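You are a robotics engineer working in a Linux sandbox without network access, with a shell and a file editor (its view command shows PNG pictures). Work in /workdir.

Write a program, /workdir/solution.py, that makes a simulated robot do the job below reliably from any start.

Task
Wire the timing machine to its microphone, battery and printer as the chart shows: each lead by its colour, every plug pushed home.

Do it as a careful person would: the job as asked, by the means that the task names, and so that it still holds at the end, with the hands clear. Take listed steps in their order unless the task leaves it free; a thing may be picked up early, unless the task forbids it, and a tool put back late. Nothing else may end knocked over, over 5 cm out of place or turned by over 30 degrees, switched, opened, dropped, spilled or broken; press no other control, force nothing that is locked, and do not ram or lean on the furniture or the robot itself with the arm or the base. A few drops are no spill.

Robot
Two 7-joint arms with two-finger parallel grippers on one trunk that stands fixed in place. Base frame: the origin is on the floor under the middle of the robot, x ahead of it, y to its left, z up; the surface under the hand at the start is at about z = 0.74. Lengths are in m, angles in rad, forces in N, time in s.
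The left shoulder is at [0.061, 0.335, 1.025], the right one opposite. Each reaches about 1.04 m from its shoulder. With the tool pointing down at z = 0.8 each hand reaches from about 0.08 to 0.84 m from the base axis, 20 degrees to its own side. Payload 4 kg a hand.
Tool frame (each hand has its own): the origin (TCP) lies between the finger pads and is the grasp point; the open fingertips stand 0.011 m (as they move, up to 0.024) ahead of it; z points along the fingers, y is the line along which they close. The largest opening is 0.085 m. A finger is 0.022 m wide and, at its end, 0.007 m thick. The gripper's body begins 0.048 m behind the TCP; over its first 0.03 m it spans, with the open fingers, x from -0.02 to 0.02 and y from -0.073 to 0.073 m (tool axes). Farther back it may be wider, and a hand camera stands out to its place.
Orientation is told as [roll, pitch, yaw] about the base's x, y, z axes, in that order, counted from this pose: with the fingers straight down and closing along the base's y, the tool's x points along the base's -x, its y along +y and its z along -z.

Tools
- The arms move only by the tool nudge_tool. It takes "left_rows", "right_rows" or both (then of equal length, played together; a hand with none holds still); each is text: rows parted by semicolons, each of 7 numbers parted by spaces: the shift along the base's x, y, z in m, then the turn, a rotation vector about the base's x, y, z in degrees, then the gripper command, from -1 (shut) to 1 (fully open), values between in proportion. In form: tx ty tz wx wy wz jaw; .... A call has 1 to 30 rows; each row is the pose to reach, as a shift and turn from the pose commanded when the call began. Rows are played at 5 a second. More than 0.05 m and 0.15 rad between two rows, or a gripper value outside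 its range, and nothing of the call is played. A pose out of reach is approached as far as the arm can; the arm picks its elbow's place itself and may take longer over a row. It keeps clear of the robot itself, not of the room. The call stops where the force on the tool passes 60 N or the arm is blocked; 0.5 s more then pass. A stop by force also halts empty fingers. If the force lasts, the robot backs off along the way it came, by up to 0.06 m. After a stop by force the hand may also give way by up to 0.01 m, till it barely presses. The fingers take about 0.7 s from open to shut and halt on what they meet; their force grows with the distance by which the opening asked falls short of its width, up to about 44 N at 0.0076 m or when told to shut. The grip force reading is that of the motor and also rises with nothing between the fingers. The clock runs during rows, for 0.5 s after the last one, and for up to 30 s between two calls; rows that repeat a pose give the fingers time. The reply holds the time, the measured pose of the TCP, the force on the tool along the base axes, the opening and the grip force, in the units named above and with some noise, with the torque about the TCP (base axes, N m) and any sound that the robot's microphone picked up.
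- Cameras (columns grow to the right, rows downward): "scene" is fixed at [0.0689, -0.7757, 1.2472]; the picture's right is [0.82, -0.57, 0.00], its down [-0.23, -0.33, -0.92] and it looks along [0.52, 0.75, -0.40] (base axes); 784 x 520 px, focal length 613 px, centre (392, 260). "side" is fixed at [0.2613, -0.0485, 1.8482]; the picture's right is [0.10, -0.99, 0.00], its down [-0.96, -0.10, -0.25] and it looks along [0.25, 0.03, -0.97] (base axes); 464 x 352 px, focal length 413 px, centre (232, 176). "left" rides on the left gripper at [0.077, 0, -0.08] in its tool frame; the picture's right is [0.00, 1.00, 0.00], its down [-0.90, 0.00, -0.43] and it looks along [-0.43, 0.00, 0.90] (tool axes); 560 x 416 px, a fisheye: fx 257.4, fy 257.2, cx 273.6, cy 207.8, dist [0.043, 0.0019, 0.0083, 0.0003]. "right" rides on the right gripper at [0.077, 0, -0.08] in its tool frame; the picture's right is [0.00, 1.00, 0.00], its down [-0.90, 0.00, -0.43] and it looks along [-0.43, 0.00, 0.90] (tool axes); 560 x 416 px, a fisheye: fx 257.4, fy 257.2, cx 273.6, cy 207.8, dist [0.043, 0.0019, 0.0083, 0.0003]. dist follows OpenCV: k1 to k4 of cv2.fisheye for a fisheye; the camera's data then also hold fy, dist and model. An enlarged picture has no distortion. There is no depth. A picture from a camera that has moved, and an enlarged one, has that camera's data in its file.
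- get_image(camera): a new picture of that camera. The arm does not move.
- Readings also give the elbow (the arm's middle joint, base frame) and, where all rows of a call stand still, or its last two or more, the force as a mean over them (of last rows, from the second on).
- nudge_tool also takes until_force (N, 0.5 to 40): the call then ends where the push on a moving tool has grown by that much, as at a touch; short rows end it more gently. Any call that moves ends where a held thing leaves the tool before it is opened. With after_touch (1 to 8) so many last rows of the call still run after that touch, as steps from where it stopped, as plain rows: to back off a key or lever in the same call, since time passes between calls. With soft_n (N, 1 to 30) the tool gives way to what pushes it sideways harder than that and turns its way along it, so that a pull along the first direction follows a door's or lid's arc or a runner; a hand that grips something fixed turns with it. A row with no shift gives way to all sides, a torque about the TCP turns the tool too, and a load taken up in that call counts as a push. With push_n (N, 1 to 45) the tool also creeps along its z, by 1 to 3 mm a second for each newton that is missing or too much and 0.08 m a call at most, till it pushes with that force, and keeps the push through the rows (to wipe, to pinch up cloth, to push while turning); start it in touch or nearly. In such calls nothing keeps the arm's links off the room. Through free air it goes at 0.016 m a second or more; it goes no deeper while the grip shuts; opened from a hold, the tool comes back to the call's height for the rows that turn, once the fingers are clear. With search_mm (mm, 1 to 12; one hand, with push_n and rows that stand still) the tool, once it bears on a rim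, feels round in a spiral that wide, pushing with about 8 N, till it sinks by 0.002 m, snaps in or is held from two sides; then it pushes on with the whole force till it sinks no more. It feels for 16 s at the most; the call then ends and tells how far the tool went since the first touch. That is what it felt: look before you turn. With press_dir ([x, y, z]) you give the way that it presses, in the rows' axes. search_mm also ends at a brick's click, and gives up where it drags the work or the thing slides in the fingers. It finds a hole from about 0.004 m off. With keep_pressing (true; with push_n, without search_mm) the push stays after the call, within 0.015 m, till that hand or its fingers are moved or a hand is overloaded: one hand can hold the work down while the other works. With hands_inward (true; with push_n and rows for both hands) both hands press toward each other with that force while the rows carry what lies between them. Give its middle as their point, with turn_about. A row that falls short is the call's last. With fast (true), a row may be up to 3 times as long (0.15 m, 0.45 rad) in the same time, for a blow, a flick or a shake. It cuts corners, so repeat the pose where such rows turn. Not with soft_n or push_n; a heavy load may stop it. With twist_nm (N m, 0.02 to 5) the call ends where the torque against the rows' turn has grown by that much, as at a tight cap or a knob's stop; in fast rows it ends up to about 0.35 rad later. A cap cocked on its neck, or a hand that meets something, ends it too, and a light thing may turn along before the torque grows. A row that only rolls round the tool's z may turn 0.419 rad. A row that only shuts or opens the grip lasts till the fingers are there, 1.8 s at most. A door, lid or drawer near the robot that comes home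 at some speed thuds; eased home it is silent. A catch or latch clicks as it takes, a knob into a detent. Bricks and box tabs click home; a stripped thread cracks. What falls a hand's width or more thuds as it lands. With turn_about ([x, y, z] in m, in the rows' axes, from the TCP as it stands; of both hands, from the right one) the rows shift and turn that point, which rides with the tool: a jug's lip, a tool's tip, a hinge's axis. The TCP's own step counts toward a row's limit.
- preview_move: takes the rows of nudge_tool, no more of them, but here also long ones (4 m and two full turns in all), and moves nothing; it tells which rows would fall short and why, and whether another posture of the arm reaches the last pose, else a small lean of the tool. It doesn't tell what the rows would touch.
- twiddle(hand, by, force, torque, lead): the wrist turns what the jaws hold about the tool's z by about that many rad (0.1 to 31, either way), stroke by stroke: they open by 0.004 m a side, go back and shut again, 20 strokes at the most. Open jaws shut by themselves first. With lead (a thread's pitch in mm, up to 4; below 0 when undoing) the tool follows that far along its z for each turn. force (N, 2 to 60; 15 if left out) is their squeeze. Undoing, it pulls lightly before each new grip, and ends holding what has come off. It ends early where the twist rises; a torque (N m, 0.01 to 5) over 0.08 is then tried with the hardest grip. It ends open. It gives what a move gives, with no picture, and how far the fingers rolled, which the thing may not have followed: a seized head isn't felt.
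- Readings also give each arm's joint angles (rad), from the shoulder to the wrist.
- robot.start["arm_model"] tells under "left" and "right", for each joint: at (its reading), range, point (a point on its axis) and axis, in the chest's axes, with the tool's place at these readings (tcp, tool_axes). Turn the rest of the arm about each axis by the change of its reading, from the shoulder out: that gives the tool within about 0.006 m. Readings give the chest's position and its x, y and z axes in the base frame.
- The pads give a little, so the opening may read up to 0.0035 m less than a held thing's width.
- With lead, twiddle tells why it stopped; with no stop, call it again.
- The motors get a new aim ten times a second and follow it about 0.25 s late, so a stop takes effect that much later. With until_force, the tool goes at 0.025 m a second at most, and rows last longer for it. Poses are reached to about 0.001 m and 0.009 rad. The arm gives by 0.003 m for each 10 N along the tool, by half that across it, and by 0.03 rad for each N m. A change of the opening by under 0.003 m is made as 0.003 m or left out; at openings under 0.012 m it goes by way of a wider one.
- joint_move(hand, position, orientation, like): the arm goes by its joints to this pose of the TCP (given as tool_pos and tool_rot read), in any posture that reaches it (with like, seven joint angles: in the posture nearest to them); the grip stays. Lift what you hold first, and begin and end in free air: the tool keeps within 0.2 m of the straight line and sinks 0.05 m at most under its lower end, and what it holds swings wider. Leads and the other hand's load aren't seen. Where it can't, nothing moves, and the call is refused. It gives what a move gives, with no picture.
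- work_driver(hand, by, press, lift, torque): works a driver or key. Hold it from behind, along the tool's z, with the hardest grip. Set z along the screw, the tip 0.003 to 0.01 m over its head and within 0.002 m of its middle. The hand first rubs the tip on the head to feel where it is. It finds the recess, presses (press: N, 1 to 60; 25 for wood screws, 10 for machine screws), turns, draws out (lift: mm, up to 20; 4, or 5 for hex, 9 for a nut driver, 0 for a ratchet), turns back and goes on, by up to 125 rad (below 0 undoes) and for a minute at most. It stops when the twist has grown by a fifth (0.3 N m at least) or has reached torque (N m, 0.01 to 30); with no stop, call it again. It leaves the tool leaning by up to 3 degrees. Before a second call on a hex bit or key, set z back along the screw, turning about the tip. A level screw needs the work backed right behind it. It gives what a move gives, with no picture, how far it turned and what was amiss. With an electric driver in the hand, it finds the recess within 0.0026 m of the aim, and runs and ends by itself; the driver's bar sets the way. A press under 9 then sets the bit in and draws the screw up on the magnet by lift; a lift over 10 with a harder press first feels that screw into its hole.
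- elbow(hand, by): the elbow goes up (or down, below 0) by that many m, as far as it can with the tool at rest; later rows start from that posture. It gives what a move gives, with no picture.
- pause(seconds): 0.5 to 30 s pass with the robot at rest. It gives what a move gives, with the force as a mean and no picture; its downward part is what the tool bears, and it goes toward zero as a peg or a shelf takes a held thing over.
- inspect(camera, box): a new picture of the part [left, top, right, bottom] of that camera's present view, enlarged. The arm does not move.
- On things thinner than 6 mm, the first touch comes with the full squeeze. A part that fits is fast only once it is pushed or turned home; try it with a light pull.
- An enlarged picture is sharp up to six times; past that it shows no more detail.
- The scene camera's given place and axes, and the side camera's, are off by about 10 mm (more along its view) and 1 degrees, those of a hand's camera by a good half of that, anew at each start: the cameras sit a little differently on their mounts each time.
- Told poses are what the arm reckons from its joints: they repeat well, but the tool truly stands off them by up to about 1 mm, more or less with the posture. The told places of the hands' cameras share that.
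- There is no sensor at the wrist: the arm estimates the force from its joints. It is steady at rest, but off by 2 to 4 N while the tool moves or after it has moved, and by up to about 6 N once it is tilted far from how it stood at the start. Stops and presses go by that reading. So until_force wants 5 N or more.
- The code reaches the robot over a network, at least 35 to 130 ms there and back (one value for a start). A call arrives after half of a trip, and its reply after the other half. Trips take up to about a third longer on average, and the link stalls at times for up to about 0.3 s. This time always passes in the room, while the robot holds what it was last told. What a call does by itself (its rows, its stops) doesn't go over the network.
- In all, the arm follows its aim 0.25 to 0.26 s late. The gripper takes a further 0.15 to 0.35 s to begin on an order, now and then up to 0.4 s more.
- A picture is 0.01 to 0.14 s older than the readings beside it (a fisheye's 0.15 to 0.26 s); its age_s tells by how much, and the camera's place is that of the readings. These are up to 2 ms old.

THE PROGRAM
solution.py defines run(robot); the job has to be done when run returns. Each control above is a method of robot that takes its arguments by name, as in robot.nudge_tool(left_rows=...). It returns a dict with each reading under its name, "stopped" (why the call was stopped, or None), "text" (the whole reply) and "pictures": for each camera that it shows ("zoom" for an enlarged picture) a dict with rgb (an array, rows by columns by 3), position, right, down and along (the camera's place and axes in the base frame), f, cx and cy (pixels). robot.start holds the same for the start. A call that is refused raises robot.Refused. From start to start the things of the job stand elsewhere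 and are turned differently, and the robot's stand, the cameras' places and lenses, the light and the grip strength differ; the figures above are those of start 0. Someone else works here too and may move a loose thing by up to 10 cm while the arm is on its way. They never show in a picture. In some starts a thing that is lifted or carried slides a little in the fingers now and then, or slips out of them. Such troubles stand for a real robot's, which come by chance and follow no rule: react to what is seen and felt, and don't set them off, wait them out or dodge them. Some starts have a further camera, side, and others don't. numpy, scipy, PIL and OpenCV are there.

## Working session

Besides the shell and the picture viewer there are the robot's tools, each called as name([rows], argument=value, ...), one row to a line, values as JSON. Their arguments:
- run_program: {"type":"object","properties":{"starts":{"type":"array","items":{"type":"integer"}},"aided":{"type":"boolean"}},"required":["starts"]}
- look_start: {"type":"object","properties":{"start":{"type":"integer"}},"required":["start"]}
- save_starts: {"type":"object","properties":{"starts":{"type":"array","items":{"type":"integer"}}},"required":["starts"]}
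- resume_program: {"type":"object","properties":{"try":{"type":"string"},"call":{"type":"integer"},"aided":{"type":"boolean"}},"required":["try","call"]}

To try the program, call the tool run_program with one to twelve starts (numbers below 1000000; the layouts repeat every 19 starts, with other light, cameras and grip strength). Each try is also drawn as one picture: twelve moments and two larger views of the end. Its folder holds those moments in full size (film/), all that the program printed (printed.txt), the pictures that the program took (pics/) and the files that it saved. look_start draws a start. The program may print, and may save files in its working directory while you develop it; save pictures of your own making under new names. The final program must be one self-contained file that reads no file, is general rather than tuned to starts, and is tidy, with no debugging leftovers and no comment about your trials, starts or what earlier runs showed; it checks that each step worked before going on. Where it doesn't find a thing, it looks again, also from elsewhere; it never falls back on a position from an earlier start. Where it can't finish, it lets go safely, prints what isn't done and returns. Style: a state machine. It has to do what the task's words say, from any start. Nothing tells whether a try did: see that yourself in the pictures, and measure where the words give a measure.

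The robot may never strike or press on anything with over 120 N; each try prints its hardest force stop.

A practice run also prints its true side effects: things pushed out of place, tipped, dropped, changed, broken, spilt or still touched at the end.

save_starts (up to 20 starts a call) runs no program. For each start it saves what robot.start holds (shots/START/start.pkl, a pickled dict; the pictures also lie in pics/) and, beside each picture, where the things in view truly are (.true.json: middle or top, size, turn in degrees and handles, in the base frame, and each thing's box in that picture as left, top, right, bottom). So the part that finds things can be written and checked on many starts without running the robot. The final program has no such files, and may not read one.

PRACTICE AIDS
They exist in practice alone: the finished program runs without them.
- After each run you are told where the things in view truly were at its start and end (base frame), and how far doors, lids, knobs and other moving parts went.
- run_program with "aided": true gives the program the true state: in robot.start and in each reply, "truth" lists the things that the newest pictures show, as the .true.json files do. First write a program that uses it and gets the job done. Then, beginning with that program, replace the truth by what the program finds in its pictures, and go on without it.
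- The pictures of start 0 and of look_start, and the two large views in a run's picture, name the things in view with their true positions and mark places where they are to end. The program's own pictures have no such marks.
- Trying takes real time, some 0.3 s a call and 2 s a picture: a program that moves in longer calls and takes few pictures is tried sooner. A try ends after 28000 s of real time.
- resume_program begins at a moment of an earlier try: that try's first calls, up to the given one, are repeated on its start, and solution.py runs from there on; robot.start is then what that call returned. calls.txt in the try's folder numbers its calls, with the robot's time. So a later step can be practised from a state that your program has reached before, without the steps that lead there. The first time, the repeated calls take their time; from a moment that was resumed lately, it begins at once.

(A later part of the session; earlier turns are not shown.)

```bash
cd /workdir; cat src/c_plug.py
```

```text
# ---------------------------------------------------------------- the leads

BODY_LENGTH, SLEEVE_LENGTH = 0.028, 0.010
CABLE_OPENING = 0.014
WOOD_TINT = (-52, 10, 0.45, 1.2)


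def ring(along, width, height, corner):
    """Points round a cross-section with rounded corners, in a plug's axes."""
    angles = np.radians(np.arange(0, 360, 90)[:, None] + np.linspace(0, 90, 5))
    signs = np.sign(np.stack([np.cos(angles), np.sin(angles)], -1).sum(1, keepdims=True))
    points = signs * [width / 2 - corner, height / 2 - corner] + corner * np.stack([np.cos(angles), np.sin(angles)], -1)
    return np.insert(points.reshape(-1, 2), 0, along, axis=1)


class Lead:
    """A cable with a like plug at each end.

    A plug's pose is x, y, z of its shoulder (where the metal tip leaves the body), yaw and rise.
    """

    def __init__(self, colour, sockets, body, tip, tint, contrast):
        self.colour, self.sockets = colour, sockets
        self.width, self.height = body[0], body[-1]
        self.tip_length = tip[0]
        self.tint, self.contrast = tint, np.array(contrast, np.float32)
        self.round = len(body) == 1
        if self.round:
            self.body = np.vstack([ring(s, body[0], body[0], body[0] / 2) for s in (0.0, -BODY_LENGTH)])
            self.grip_width = self.thickness = body[0] * np.cos(np.pi / 8)
        else:
            corner = 0.0015
            self.body = np.vstack([
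                ring(end + way * corner * (1 - np.cos(a)), *(np.array(body) - 2 * corner * (1 - np.sin(a))),
                     corner * np.sin(a))
                for end, way in ((0.0, -1), (-BODY_LENGTH, 1)) for a in np.radians([10, 45, 90])])
            self.grip_width, self.thickness = body
        self.sleeve = np.vstack([ring(-BODY_LENGTH, 0.0076, 0.0076, 0.0038),
                                 ring(-BODY_LENGTH - SLEEVE_LENGTH, 0.0056, 0.0056, 0.0028)])
        self.tip = np.vstack([ring(s, tip[1], tip[-1], tip[-1] / 2) for s in (0.0, tip[0])])
        self.opening = self.width + 0.008

    def shows(self, tint, brightness):
        """Which pixels have this lead's colour, from their tint and brightness against the mat."""
        match = has_hue(tint, *self.tint)
        return match & (brightness > 0.18) if self.colour == "white" else match

    def rim(self, view, pose):
        """Points along the body's outline in a view (in the plug's axes), and their outward directions."""
        pixels = view.project(placed(self.body, pose))
        order = cv2.convexHull(pixels.astype(np.float32), clockwise=False, returnPoints=False).ravel()
        order = np.append(order, order[0])
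        steps = np.diff(pixels[order], axis=0)
        run = np.append(0, np.cumsum(np.linalg.norm(steps, axis=1)))
        marks = np.arange(0, run[-1], 0.0006 / view.footprint(pose[:3]))
        side = np.searchsorted(run, marks, "right") - 1
        points = np.stack([np.interp(marks, run, self.body[order, i]) for i in range(3)], -1)
        normals = steps[side][:, ::-1] * [1, -1] / np.linalg.norm(steps[side], axis=1, keepdims=True)
        sleeve = cv2.convexHull(view.project(placed(self.sleeve, pose)).astype(np.float32))
        clear = [cv2.pointPolygonTest(sleeve, (float(u), float(v)), True) * view.footprint(pose[:3]) < -0.0007
                 for u, v in view.project(placed(points, pose))]
        return points[clear], normals[clear]

    def edges(self, view, pose, reach, held):
        """Outline points, outward directions and the pixels of the edges found near them."""
        points, normals = self.rim(view, pose)
        if held:
            bare = (points[:, 0] < 0.002 - BODY_LENGTH) | (abs(points[:, 1]) < self.grip_width / 2 - 0.0015)
            points, normals = points[bare], normals[bare]
        step = 0.0001 / view.footprint(pose[:3])
        offsets = np.arange(-round(reach / 0.0001) - 8, round(reach / 0.0001) + 9) * step
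        pixels = view.project(placed(points, pose))
        strength = view.rgb.astype(np.float32) @ self.contrast
        profiles = sum(lookup(strength, (pixels + side * step * normals[:, ::-1] * [1, -1])[:, None]
                              + offsets[:, None] * normals[:, None]) for side in (-2, 0, 2)) / 3
        falls = -np.gradient(cv2.GaussianBlur(profiles, (17, 1), 2.0), axis=1)[:, 8:-8]
        peaks = (falls * np.exp(-0.5 * np.linspace(-1, 1, falls.shape[1]) ** 2))[:, 1:-1].argmax(1) + 1
        sizes = falls[np.arange(len(peaks)), peaks]
        shifts = [peak + np.clip(vertex(*fall[peak - 1:peak + 2]), -1, 1) for fall, peak in zip(falls, peaks)]
        found = pixels + ((np.array(shifts) + 8) * step + offsets[0])[:, None] * normals
        good = (sizes > max(0.15 * np.percentile(sizes, 80), 1.0)) & view.holds(found, 3)
        return points[good], normals[good], found[good], len(points)

    def fit(self, views, prior, leeway, reaches=(0.003, 0.0015, 0.0007), held=False):
        """Refine a plug's pose on its outline, within a leeway along its own axes.

        Returns the pose and the least share of the outline that any of the views bears out.
        """
        pose = prior
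        for reach in reaches:
            sights = [self.edges(view, pose, reach, held) for view in views]

            def gaps(p):
                return [((view.project(placed(points, p)) - found) * normals).sum(1) * view.footprint(prior[:3])
                        for view, (points, normals, found, _) in zip(views, sights)]

            def cost(p):
                scaled = np.concatenate(gaps(p)) / (reach / 3)
                change = np.append((p - prior)[:3] @ turned(prior[3]), (p - prior)[3:])
                return np.append(scaled / (1 + scaled ** 2) ** 0.4, change / leeway * (reaches[-1] / reach))

            pose = least_squares(cost, pose, x_scale=[0.001, 0.001, 0.001, 0.05, 0.05], max_nfev=20).x
        return pose, min(np.sum(abs(gap) < 0.0004) / sight[3] for gap, sight in zip(gaps(pose), sights))


def placed(points, pose):
    """Points in a plug's axes, in the base frame."""
    return points @ turned(pose[3], pose[4]).T + pose[:3]


def make_leads():
    """The five leads, each with the two sockets that the chart gives it, the left one first."""
    machine = "timing machine"
    return [
        Lead("yellow", (("microphone", "SIGNAL"), (machine, "SIGNAL")), (0.014,), (0.030, 0.00635),
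             (-78, 9, 0.62, 3.0), (0.5, 0.5, -1.0)),
        Lead("blue", (("microphone", "TURN"), (machine, "TURN")), (0.015, 0.013), (0.013, 0.012, 0.008),
             (114, 18, 0.17, 3.0), (-0.3, -0.9, 1.0)),
        Lead("red", ((machine, "12 V"), ("battery", "OUT 1")), (0.012,), (0.010, 0.0055),
             (-8, 14, 0.5, 3.0), (1.0, -1.0, 0.0)),
        Lead("white", ((machine, "DATA"), ("printer", "DATA")), (0.016, 0.010), (0.009, 0.012, 0.0045),
             (-38, 25, 0.06, 0.36), (0.8, 0.2, 0.0)),
        Lead("green", (("battery", "OUT 2"), ("printer", "12 V")), (0.012,), (0.010, 0.0055),
             (-128, 12, 0.42, 3.0), (-0.5, 1.0, -0.5))]


def tint_of(rgb):
    """Red and blue against green, on a log scale."""
    logs = np.log(np.asarray(rgb, np.float32) + 4.0)
    return logs[..., [0, 2]] - logs[..., 1:2]


def has_hue(tint, hue, tolerance, least, most):
    """Which tints lie in a wedge, given by its angle and half width in degrees and its range of strength."""
    along, aside = tint @ heading(np.radians(hue))[:2], tint @ leftward(np.radians(hue))[:2]
    return (along > least) & (along < most) & (abs(aside) < 0.04 + along * np.tan(np.radians(tolerance)))


def middle_of(pose):
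    return placed(np.array([-BODY_LENGTH / 2, 0.0, 0.0]), pose)


def patch(middle, yaw, along, across):
    """A grid of points a millimetre apart over two ranges from a point, ahead and to the left."""
    s, t = np.meshgrid(np.arange(along[0], along[1] + 1e-4, 0.001), np.arange(across[0], across[1] + 1e-4, 0.001))
    return middle + s[..., None] * heading(yaw) + t[..., None] * leftward(yaw)


class Plan:
    """A view from above, laid flat on the table in cells of a millimetre and sorted by colour."""

    CELL = 0.001
    LEVEL = TABLE + 0.005

    def __init__(self, view, middle, half, mat_tint, leads, solids):
        self.view, self.origin = view, np.array(middle[:2]) - half
        rows, columns = np.indices((round(2 * half / self.CELL),) * 2)
        self.points = np.dstack([self.origin[0] + self.CELL * rows, self.origin[1] + self.CELL * columns,
                                 np.full(rows.shape, self.LEVEL)])
        pixels = view.project(self.points)
        rgb = lookup(cv2.GaussianBlur(view.rgb, (0, 0), 0.3 * self.CELL / view.footprint(self.points[0, 0])), pixels)
        self.seen = view.holds(pixels, 2) & (rgb.max(-1) > 20) & ~self.behind(solids)
        self.seen[[0, -1]] = self.seen[:, [0, -1]] = False
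        tint = tint_of(rgb)
        for _ in range(3):
            near = self.seen & (np.linalg.norm(tint - mat_tint, axis=-1) < 0.12)
            mat_tint = np.median(tint[near], 0) if near.sum() > 500 else mat_tint
        tint -= mat_tint
        light = np.log(rgb.mean(-1, dtype=np.float32) + 4.0)
        brightness = light - cv2.blur(cv2.morphologyEx(light, cv2.MORPH_OPEN, np.ones((25, 25))), (5, 5))
        self.colours = {lead.colour: self.seen & lead.shows(tint, brightness) for lead in leads}
        self.leads = np.any(list(self.colours.values()), 0)
        self.mat = self.seen & (np.linalg.norm(tint, axis=-1) < 0.12) & ~self.leads
        wood = self.seen & has_hue(tint, *WOOD_TINT)
        top = cv2.morphologyEx((self.mat | wood).astype(np.uint8), cv2.MORPH_OPEN, np.ones((7, 7)))
        self.table = cv2.morphologyEx(top, cv2.MORPH_CLOSE, np.ones((41, 41))) > 0
        self.plugs = {lead.colour: self.find_plugs(lead) for lead in leads}
        self.bulky = self.behind([placed(part, pose) for lead in leads for _, pose in self.plugs[lead.colour]
                                  for part in (lead.body, lead.tip)])
        self.rgb = rgb  #DBG

    def cells(self, points):
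        """Row and column where the camera's sight through each point meets the plan."""
        ray = np.asarray(points) - self.view.eye
        spots = self.view.eye + ray * ((self.LEVEL - self.view.eye[2]) / ray[..., 2:])
        return (spots[..., :2] - self.origin) / self.CELL

    def behind(self, solids):
        """The cells that convex things hide, each given by its corners."""
        mask = np.zeros(self.points.shape[:2], np.uint8)
        for corners in solids:
            cv2.fillConvexPoly(mask, cv2.convexHull(np.round(self.cells(corners)[:, ::-1]).astype(np.int32)), 1)
        return mask > 0

    def at(self, image, points):
        """A map's values at points."""
        cells = self.cells(points)
        return lookup(image.astype(np.float32), cells.reshape(1, -1, 2)[..., ::-1]).reshape(cells.shape[:-1])

    def shows(self, pose):
        """Whether a plug at this pose would be in full view."""
        return self.at(self.seen, patch(pose[:3], pose[3], (-0.045, 0.0), (-0.012, 0.012))).mean() > 0.97

    def find_plugs(self, lead):
        """Where a lead's plugs seem to lie: (score, pose), the best first."""
        own = self.colours[lead.colour]
        others = cv2.dilate((self.leads & ~own).astype(np.uint8), np.ones((3, 3))) > 0
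        evidence = np.where(own, 1.0, np.where(others | ~self.seen, 0.45, 0.0)).astype(np.float32)
        mass = cv2.blur(own.astype(np.float32), (11, 11)) * self.table
        along, across = np.meshgrid(np.arange(-0.052, 0.0161, 0.001), np.arange(-0.013, 0.0131, 0.001))
        body = (abs(along + BODY_LENGTH / 2) < BODY_LENGTH / 2) & (abs(across) < lead.width / 2 - 0.0005)
        tail = (along < -BODY_LENGTH) & (abs(across) < 0.0021)
        around = ((abs(across) > np.where(along < -BODY_LENGTH - 0.002, 0.005, lead.width / 2 + 0.0015))
                  | (along > (0.011 if lead.colour == "white" else 0.002)))
        ahead = around & (along > 0) & (abs(across) < 0.004)
        weights = (0.75 * body / body.sum() + 0.25 * tail / tail.sum()
                   - 0.8 * around / around.sum() - 0.1 * ahead / ahead.sum()).astype(np.float32)
        matches = []
        while mass.max() > 0.5 and len(matches) < 600:
            row, column = np.unravel_index(mass.argmax(), mass.shape)
            cv2.circle(mass, (int(column), int(row)), 12, 0, -1)
            for yaw in np.radians(np.arange(-180, 180, 6)):
                grid = patch(self.points[row, column], yaw, (-0.052, 0.044), (-0.019, 0.019))
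                _, score, _, (i, j) = cv2.minMaxLoc(cv2.matchTemplate(self.at(evidence, grid), weights, cv2.TM_CCORR))
                matches.append((score, np.array([*grid[j + 13, i + 52, :2], TABLE + lead.thickness / 2, yaw, 0.0])))
        plugs = []
        for score, pose in sorted(matches, key=lambda match: -match[0]):
            if score < 0.62:
                break
            if not any(overlap(pose, other) for _, other in plugs):
                plugs.append((score, pose))
        return plugs

    def has_room(self, middle, yaw, opening, own):
        """Whether the open fingers can come down on both sides of a thing without meeting another."""
        foreign = cv2.dilate(self.behind([own]).astype(np.uint8), np.ones((5, 5))) == 0
        tips = patch(middle, yaw, (-0.012, 0.012), (-opening / 2 - 0.008, opening / 2 + 0.008))
        links = patch(middle, yaw, (-0.012, 0.012), (-opening / 2 - 0.013, opening / 2 + 0.013))
        return (self.at((self.leads | ~self.seen) & foreign, tips).sum() < 10
                and self.at(self.bulky & foreign, links).sum() < 10)

    def is_covered(self, lead, pose):
        """Whether another lead lies over a plug or crosses its tip."""
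        others = self.leads & ~self.colours[lead.colour]
        body = patch(pose[:3], pose[3], (0.002 - BODY_LENGTH, -0.003), (0.002 - lead.width / 2, lead.width / 2 - 0.002))
        beside = [patch(pose[:3], pose[3], (0.0, lead.tip_length), sorted(side * np.array([0.0085, 0.011])))
                  for side in (-1, 1)]
        return self.at(others, body).sum() > 25 or all(self.at(others, strip).sum() > 4 for strip in beside)

    def is_free(self, lead, pose):
        """Whether a plug can be taken by its body and lifted."""
        own = placed(np.vstack([lead.body, lead.sleeve, lead.tip]), pose)
        return self.has_room(middle_of(pose), pose[3], lead.opening, own) and not self.is_covered(lead, pose)

    def holds_on(self, lead, pose):
        """The places behind a plug where the fingers can take its cable alone: (point, yaw towards the plug)."""
        path = self.trace(lead, pose)
        holds = []
        for i in range(3, len(path) - 3):
            point, ahead = path[i][0], path[i - 3][0] - path[i + 3][0]
            own = [spot + side * leftward(yaw) for spot, yaw in path[max(i - 4, 0):i + 5] for side in (-0.002, 0.002)]
            yaw = np.arctan2(ahead[1], ahead[0])
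            if self.at(self.table, point[None])[0] > 0.5 and self.has_room(point, yaw, CABLE_OPENING, np.array(own)):
                holds.append((point, yaw))
        return holds

    def trace(self, lead, pose):
        """The cable behind a plug: (point, yaw towards the plug) at every 4 mm where it is on top."""
        own = cv2.GaussianBlur(self.colours[lead.colour].astype(np.float32), (0, 0), 1.2)
        point, yaw = placed(np.array([-BODY_LENGTH - SLEEVE_LENGTH, 0.0, 0.0]), pose), pose[3]
        path, missed = [], 0
        for _ in range(40):
            turns = yaw + np.radians(np.arange(-24, 25, 3))
            values = np.array([self.at(own, point - np.outer([0.004, 0.008, 0.012], heading(turn))).mean()
                               - 0.3 * abs(turn - yaw) for turn in turns])
            missed = 0 if values.max() > 0.3 else missed + 1
            yaw = yaw if missed else turns[values.argmax()]
            point = point - 0.004 * heading(yaw)
            if missed > 6:
                break
            if self.at(own, point[None])[0] > 0.5:
                path.append((point, yaw))
        return path


def overlap(pose, other):
    """Whether two plugs at these poses would take up the same place."""
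    line = np.outer(np.linspace(-BODY_LENGTH, 0.0, 6), [1.0, 0.0, 0.0])
    return np.linalg.norm(placed(line, pose)[:, None, :2] - placed(line, other)[None, :, :2], axis=-1).min() < 0.008
```

```bash
cd /workdir; cat src/d_hand.py src/e_bench.py
```

```text
# ---------------------------------------------------------------- the hands

FULL_OPENING = 0.085
CLEAR_HEIGHT = TABLE + 0.19
ELBOW_OUT = [-0.6, 0.9, -1.45, 1.7, 1.2, 1.4, 1.9]


def fingertip_reach(tilt):
    """How far the shut fingertips stand ahead of the tool point, and how far below it."""
    return (0.024 * np.sin(tilt) + 0.011 * np.cos(tilt), 0.024 * np.cos(tilt) + 0.011 * abs(np.sin(tilt)))


def hand_outline(opening):
    """Points on the outside of the gripper, its camera and the wrist, in tool axes."""
    slices = [(0.024, 0.011, opening / 2 + 0.007), (0.012, 0.012, opening / 2 + 0.016),
              (-0.012, 0.014, opening / 2 + 0.019), (-0.03, 0.019, opening / 4 + 0.045),
              (-0.05, 0.020, 0.064 + opening / 10), (-0.075, 0.020, 0.064 + opening / 10)]
    points = [(i * x, j * y, z) for z, x, y in slices for i in (-1, 1) for j in (-1, -0.5, 0, 0.5, 1)]
    points += [(x * np.cos(a), y * np.sin(a), z) for a in np.radians(np.arange(0, 360, 30))
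               for z, x, y in ((-0.075, 0.038, 0.043), (-0.10, 0.038, 0.043), (-0.125, 0.038, 0.043),
                               (-0.15, 0.047, 0.047))]
    points += [CAMERA_PLACE + 0.022 * np.array([i, j, k]) for i in (-1, 1) for j in (-1, 1) for k in (-1, 1)]
    return np.array(points)


class Hand:
    """One arm with its gripper and camera."""

    def __init__(self, robot, name, readings):
        self.robot, self.name, self.readings = robot, name, readings
        self.side = 1 if name == "left" else -1
        self.lens = robot.start["pictures"][name]
        self.opening = FULL_OPENING
        self.mount, self.lift = np.zeros(6), 0.0
        self.mat_tint = None
        self.parked = False

    def note(self, reply):
        self.readings.clear()
        self.readings.update(reply)

    def read(self, key):
        return np.array(self.readings[f"{self.name}_{key}"])

    @property
    def tcp(self):
        return self.read("tool_pos") - self.lift * UP

    @property
    def axes(self):
        return Rotation.from_euler("xyz", self.read("tool_rot")).as_matrix() @ FINGERS_DOWN

    @property
    def force(self):
        return np.array(self.readings.get(f"{self.name}_mean force", self.read("contact_force")))

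    def slack(self, *poses):
        """How much room the arm has at the worst of these poses, before it is fully folded or stretched."""
        shoulder = np.array([0.061, 0.335 * self.side, 1.025])
        lengths = np.array([np.linalg.norm(tcp - 0.31 * axes[:, 2] - shoulder) for tcp, axes in poses])
        return min(lengths.min() - 0.25, 0.715 - lengths.max())

    def row(self, shift, turn):
        return " ".join(f"{value:.5f}" for value in (*shift, *np.degrees(turn), 2 * self.opening / FULL_OPENING - 1))

    def go(self, tcp=None, axes=None, opening=None, step=0.045, rest=2, **options):
        """Move straight to a pose, with rows of one step each and some at rest. Returns the last reply."""
        shift = np.zeros(3) if tcp is None else tcp - self.tcp
        turn = np.zeros(3) if axes is None else Rotation.from_matrix(axes @ self.axes.T).as_rotvec()
        self.opening = self.opening if opening is None else opening
        count = max(np.linalg.norm(shift) / step, np.linalg.norm(turn) / 0.12, 1)
        calls = int(np.ceil(count / 25))
        count = int(np.ceil(count / calls))
        for call in range(calls):
            shares = [i / count for i in range(1, count + 1)] + [1.0] * (rest if call == calls - 1 else 0)
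            rows = ";".join(self.row(shift * share / calls, turn * share / calls) for share in shares)
            reply = self.robot.nudge_tool(**{f"{self.name}_rows": rows}, **options)
            self.note(reply)
            self.parked = False
            if reply["stopped"]:
                break
        return reply

    def shift(self, by, **options):
        return self.go(self.tcp + by, **options)

    def is_at(self, tcp, axes, within=0.003):
        turn = Rotation.from_matrix(axes @ self.axes.T).magnitude()
        return np.linalg.norm(tcp - self.tcp) < within and turn < 10 * within

    def rise(self):
        if self.tcp[2] < CLEAR_HEIGHT - 0.01:
            self.shift((CLEAR_HEIGHT - self.tcp[2]) * UP, rest=0)

    def travel(self, tcp, axes, **options):
        """Go to a pose by way of the height that clears every device."""
        self.rise()
        if tcp[2] < CLEAR_HEIGHT - 0.01:
            self.go(np.array([*tcp[:2], CLEAR_HEIGHT]), axes, rest=0, **options)
        self.go(tcp, axes, **options)

    def reaches(self, *poses):
        """Whether the arm can go from where it stands through these poses."""
        rows = ";".join(self.row(tcp - self.tcp, Rotation.from_matrix(axes @ self.axes.T).as_rotvec())
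                        for tcp, axes in poses)
        try:
            return "fall short" not in self.robot.preview_move(**{f"{self.name}_rows": rows})["text"]
        except self.robot.Refused:
            return False

    def park(self):
        """Stand aside, high up, with the elbow out so that the wrist has room to turn."""
        if self.parked:
            return
        self.rise()
        place = np.array([0.44, 0.48 * self.side, TABLE + 0.33])
        self.go(place, tool_axes(0.0), FULL_OPENING, rest=0)
        try:
            self.note(self.robot.joint_move(hand=self.name, position=place.tolist(),
                                            orientation=[0.0, 0.0, 0.0], like=ELBOW_OUT))
        except self.robot.Refused:
            pass
        self.parked = True

    def below(self, eye, axes):
        """The tool position that puts the camera at a point."""
        return eye - axes @ (CAMERA_PLACE + self.mount[:3] @ CAMERA_AXES)

    def look(self, points):
        """An enlarged picture of the part of the camera's view that holds these points."""
        pixels = View(self.lens, self.tcp, self.axes, self.mount).project(points)
        size = np.array(self.lens["rgb"].shape[1::-1])
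        low = np.clip(pixels.min(0), 0, size - 41)
        high = np.clip(pixels.max(0), low + 40, size - 1)
        reply = self.robot.inspect(camera=self.name, box=[int(value) for value in (*low, *high)])
        return View(reply["pictures"]["zoom"], self.tcp, self.axes, self.mount)

    def calibrate(self, device, sightings):
        """Fit the camera's mount and a device's pose to several views of it. Returns the misfit left."""
        def cost(p):
            misfits = [device.misfit(view.remount(p[:6]), seen, p[6:]) for view, seen in sightings]
            return np.concatenate([*misfits, p[:6] / np.repeat([0.004, 0.006], 3), p[9:] / 0.0005])

        scale = [0.001] * 3 + [0.004] * 3 + [0.001, 0.001, 0.01, 0.001]
        fit = least_squares(cost, [*self.mount, *device.pose], loss="soft_l1", x_scale=scale)
        self.mount, device.pose = fit.x[:6], fit.x[6:]
        return np.median(abs(fit.fun))


# ---------------------------------------------------------------- the bench

MACHINE = "timing machine"
# Where to look for the devices from: y, then x, height over the table, yaw and tilt in degrees.
LOOKOUTS = [(0.12, 0.42, 0.21, 0, 30), (0.30, 0.44, 0.21, 0, 25), (-0.20, 0.42, 0.21, 0, 30),
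            (0.10, 0.35, 0.19, 0, 20), (0.20, 0.36, 0.19, 25, 15), (-0.10, 0.35, 0.19, -15, 20),
            (-0.36, 0.46, 0.21, 0, 25), (0.20, 0.54, 0.20, 10, 30), (-0.20, 0.54, 0.20, 0, 30),
            (0.46, 0.46, 0.21, -10, 25), (-0.02, 0.46, 0.20, 20, 30)]
# Views that tell a camera's mount: distance from the front, then bearing, tilt and roll in degrees.
CALIBRATION_VIEWS = [(0.21, 0, 20, 0), (0.21, 25, 20, -18), (0.22, 25, 22, 20), (0.16, 0, 2, 0),
                     (0.22, -25, 22, -20), (0.21, -25, 20, 18), (0.18, 0, 36, 0), (0.28, 0, 24, 0)]
LOCATING_VIEWS = [(0.19, 0, 20, 0), (0.19, 0, 20, 0), (0.17, 20, 15, 0), (0.17, -20, 15, 0)]


@dataclass
class Sighting:
    """A loose plug as last seen."""
    pose: np.ndarray
    score: float
    free: bool


class Bench:
    """What the robot knows of the devices and leads, and its ways of finding out."""

    def __init__(self, robot):
        readings = dict(robot.start)
        self.hands = [Hand(robot, name, readings) for name in ("left", "right")]
        self.devices = make_devices()
        self.leads = make_leads()
        self.plugged = {lead: set() for lead in self.leads}
        self.loose = {lead: [] for lead in self.leads}

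    def open_ends(self, lead):
        return [end for end in (0, 1) if end not in self.plugged[lead]]

    def seat(self, lead, end):
        """The pose of a plug that is home in one of its lead's sockets."""
        name, label = lead.sockets[end]
        return np.array([*self.devices[name].socket(label), self.devices[name].pose[2], 0.0])

    def clearance(self, tcp, axes, opening):
        """How near the hand at a pose comes to a device."""
        points = tcp + hand_outline(opening) @ axes.T
        return min(device.distance(points).min() for device in self.devices.values())

    def take(self, hand):
        """Clear the table for one hand."""
        for other in self.hands:
            if other is not hand:
                other.park()
        return hand

    def hand_for(self, y):
        """The hand to look at a place with: the one at work if it gets there, else the nearer."""
        for hand in self.hands:
            if not hand.parked and hand.side * y > -0.06:
                return self.take(hand)
        return self.take(self.hands[0 if y > 0 else 1])

    def find_devices(self, names):
        """Look along the bench until these devices are placed. Returns whether all are."""
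        for name in names:
            self.devices[name].pose = None
        for y, x, height, yaw, tilt in LOOKOUTS:
            missing = [self.devices[name] for name in names if self.devices[name].pose is None]
            if not missing:
                break
            hand, yaw = self.hand_for(y), np.radians(yaw)
            hand.travel(np.array([x, y, TABLE + height]), tool_axes(yaw, np.radians(tilt)), opening=FULL_OPENING)
            ahead = hand.tcp * [1, 1, 0] + TABLE * UP
            view = hand.look([ahead + 0.15 * heading(yaw) + u * leftward(yaw) for u in (-0.2, 0.2)]
                             + [ahead + 0.5 * heading(yaw) + 0.07 * UP, ahead + 0.02 * heading(yaw)])
            for device in missing:
                likeness, pose = device.search(view)
                dbg('search', y, device.name, round(likeness, 2), pose)  #DBG
                if likeness > 0.62 and not any(other.pose is not None and np.hypot(*(other.pose - pose)[:2]) < 0.07
                                               for other in self.devices.values()):
                    device.pose = pose * [1, 1, 1, 0]
        return all(self.devices[name].pose is not None for name in names)

    def facing(self, hand, device, distance, bearing, tilt, roll):
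        """A tool pose from which the camera sees a device's front."""
        yaw = device.pose[2] + np.radians(bearing)
        axes = tool_axes(yaw, np.radians(tilt), np.radians(roll))
        tcp = hand.below(device.point(0.0, 0.0) - distance * heading(yaw), axes)
        return np.array([*tcp[:2], CLEAR_HEIGHT + 0.0005 * abs(roll)]), axes

    def look_at(self, hand, device):
        half = device.half + 0.02
        return hand.look(device.point(np.array([-half, half, -half, half]), np.array([-0.01, -0.01, 0.08, 0.08])))

    def calibrate(self, hand):
        """Learn where a hand's camera sits, and the mat's tint in it. Returns whether that worked."""
        device, sightings = self.devices[MACHINE], []
        self.take(hand)
        for stance in CALIBRATION_VIEWS:
            pose = self.facing(hand, device, *stance)
            if not hand.reaches(pose):
                dbg('skip', stance)  #DBG
                continue
            hand.travel(*pose, opening=FULL_OPENING)
            view = self.look_at(hand, device)
            found = device.follow(view, device.pose, (0.014, 0.004, 0.002), 0.004)
            if found is None or device.likeness(view, found[0]) < 0.45:
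                likeness, pose = device.search(view)
                found = device.follow(view, pose, (0.003,), 0.004) if likeness > 0.55 else None
            if found is None:
                dbg('unseen', stance)  #DBG
                continue
            if hand.mat_tint is None:
                strip = device.point(np.linspace(-0.08, 0.08, 50), np.zeros(50), found[0])
                strip = strip - np.multiply.outer(np.linspace(0.025, 0.06, 20), heading(found[0][2]))[:, None]
                hand.mat_tint = np.median(tint_of(view.sample(strip)).reshape(-1, 2), 0)
            sightings.append((view, found[1]))
            misfit = hand.calibrate(device, sightings)
            dbg(len(found[1]), hand.mount * 1000, round(misfit, 2), device.pose)  #DBG
        if len(sightings) < 4 or misfit > 1.5:
            return False
        hand.lift += device.pose[3]
        device.pose[3] = 0.0
        return True

    def locate(self, hand, device):
        """Measure a device's pose with one hand, looking further if it has moved. Returns whether it was found."""
        for stance in LOCATING_VIEWS:
            self.take(hand).travel(*self.facing(hand, device, *stance), opening=FULL_OPENING)
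            view = self.look_at(hand, device)
            found = device.follow(view, device.pose, (0.02, 0.004, 0.0015))
            if found is not None and len(found[1]) >= 3 and device.likeness(view, found[0]) > 0.4:
                dbg('locate', device.name, len(found[1]), found[0], (found[0] - device.pose) * 1000, device.likeness(view, found[0]), np.median(abs(device.misfit(view, found[1], found[0]))))  #DBG
                device.pose = found[0] * [1, 1, 1, 0]
                return True
            dbg('NOT LOCATED', device.name, found)  #DBG
            last = device.pose
            if not self.find_devices([device.name]):
                device.pose = last
        return False

    def look_down(self, hand, place, height):
        """Hold a hand's camera over a place, as nearly as the arm allows."""
        for tilt, ahead in ((0, 0.0), (-10, 0.0), (0, 0.04), (-15, 0.04), (-20, 0.08)):
            axes = tool_axes(0.0, np.radians(tilt))
            tcp = hand.below(np.array([place[0] + ahead, place[1], TABLE + height]), axes)
            if hand.slack((tcp, axes)) > 0.005:
                break
        self.take(hand).travel(tcp, axes)

    def survey(self, hand, middle, half):
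        """Make a plan of the table round a point from where a hand stands, and note the plugs in it."""
        view = hand.look([(middle[0] + i * half, middle[1] + j * half, TABLE)
                          for i, j in ((1, 0), (-1, 0), (0, 1), (0, -1))])
        solids = [device.corners() for device in self.devices.values()]
        solids += [placed(np.vstack([lead.body, lead.sleeve]), self.seat(lead, end))
                   for lead in self.leads for end in self.plugged[lead]]
        plan = Plan(view, middle, half, hand.mat_tint, self.leads, solids)
        for lead in self.leads:
            fresh = [Sighting(pose, score, plan.is_free(lead, pose))
                     for score, pose in plan.plugs[lead.colour] if plan.shows(pose)]
            stale = [old for old in self.loose[lead]
                     if not plan.shows(old.pose) and not any(overlap(old.pose, new.pose) for new in fresh)]
            self.loose[lead] = sorted(fresh + stale, key=lambda plug: -plug.score)[:len(self.open_ends(lead))]
        dbg('survey', hand.name, middle[:2], [(lead.colour, s.pose[[0, 1, 3]].round(3).tolist(), round(s.score, 2), s.free) for lead in self.leads for s in self.loose[lead]], plan=plan)  #DBG
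        return plan
```

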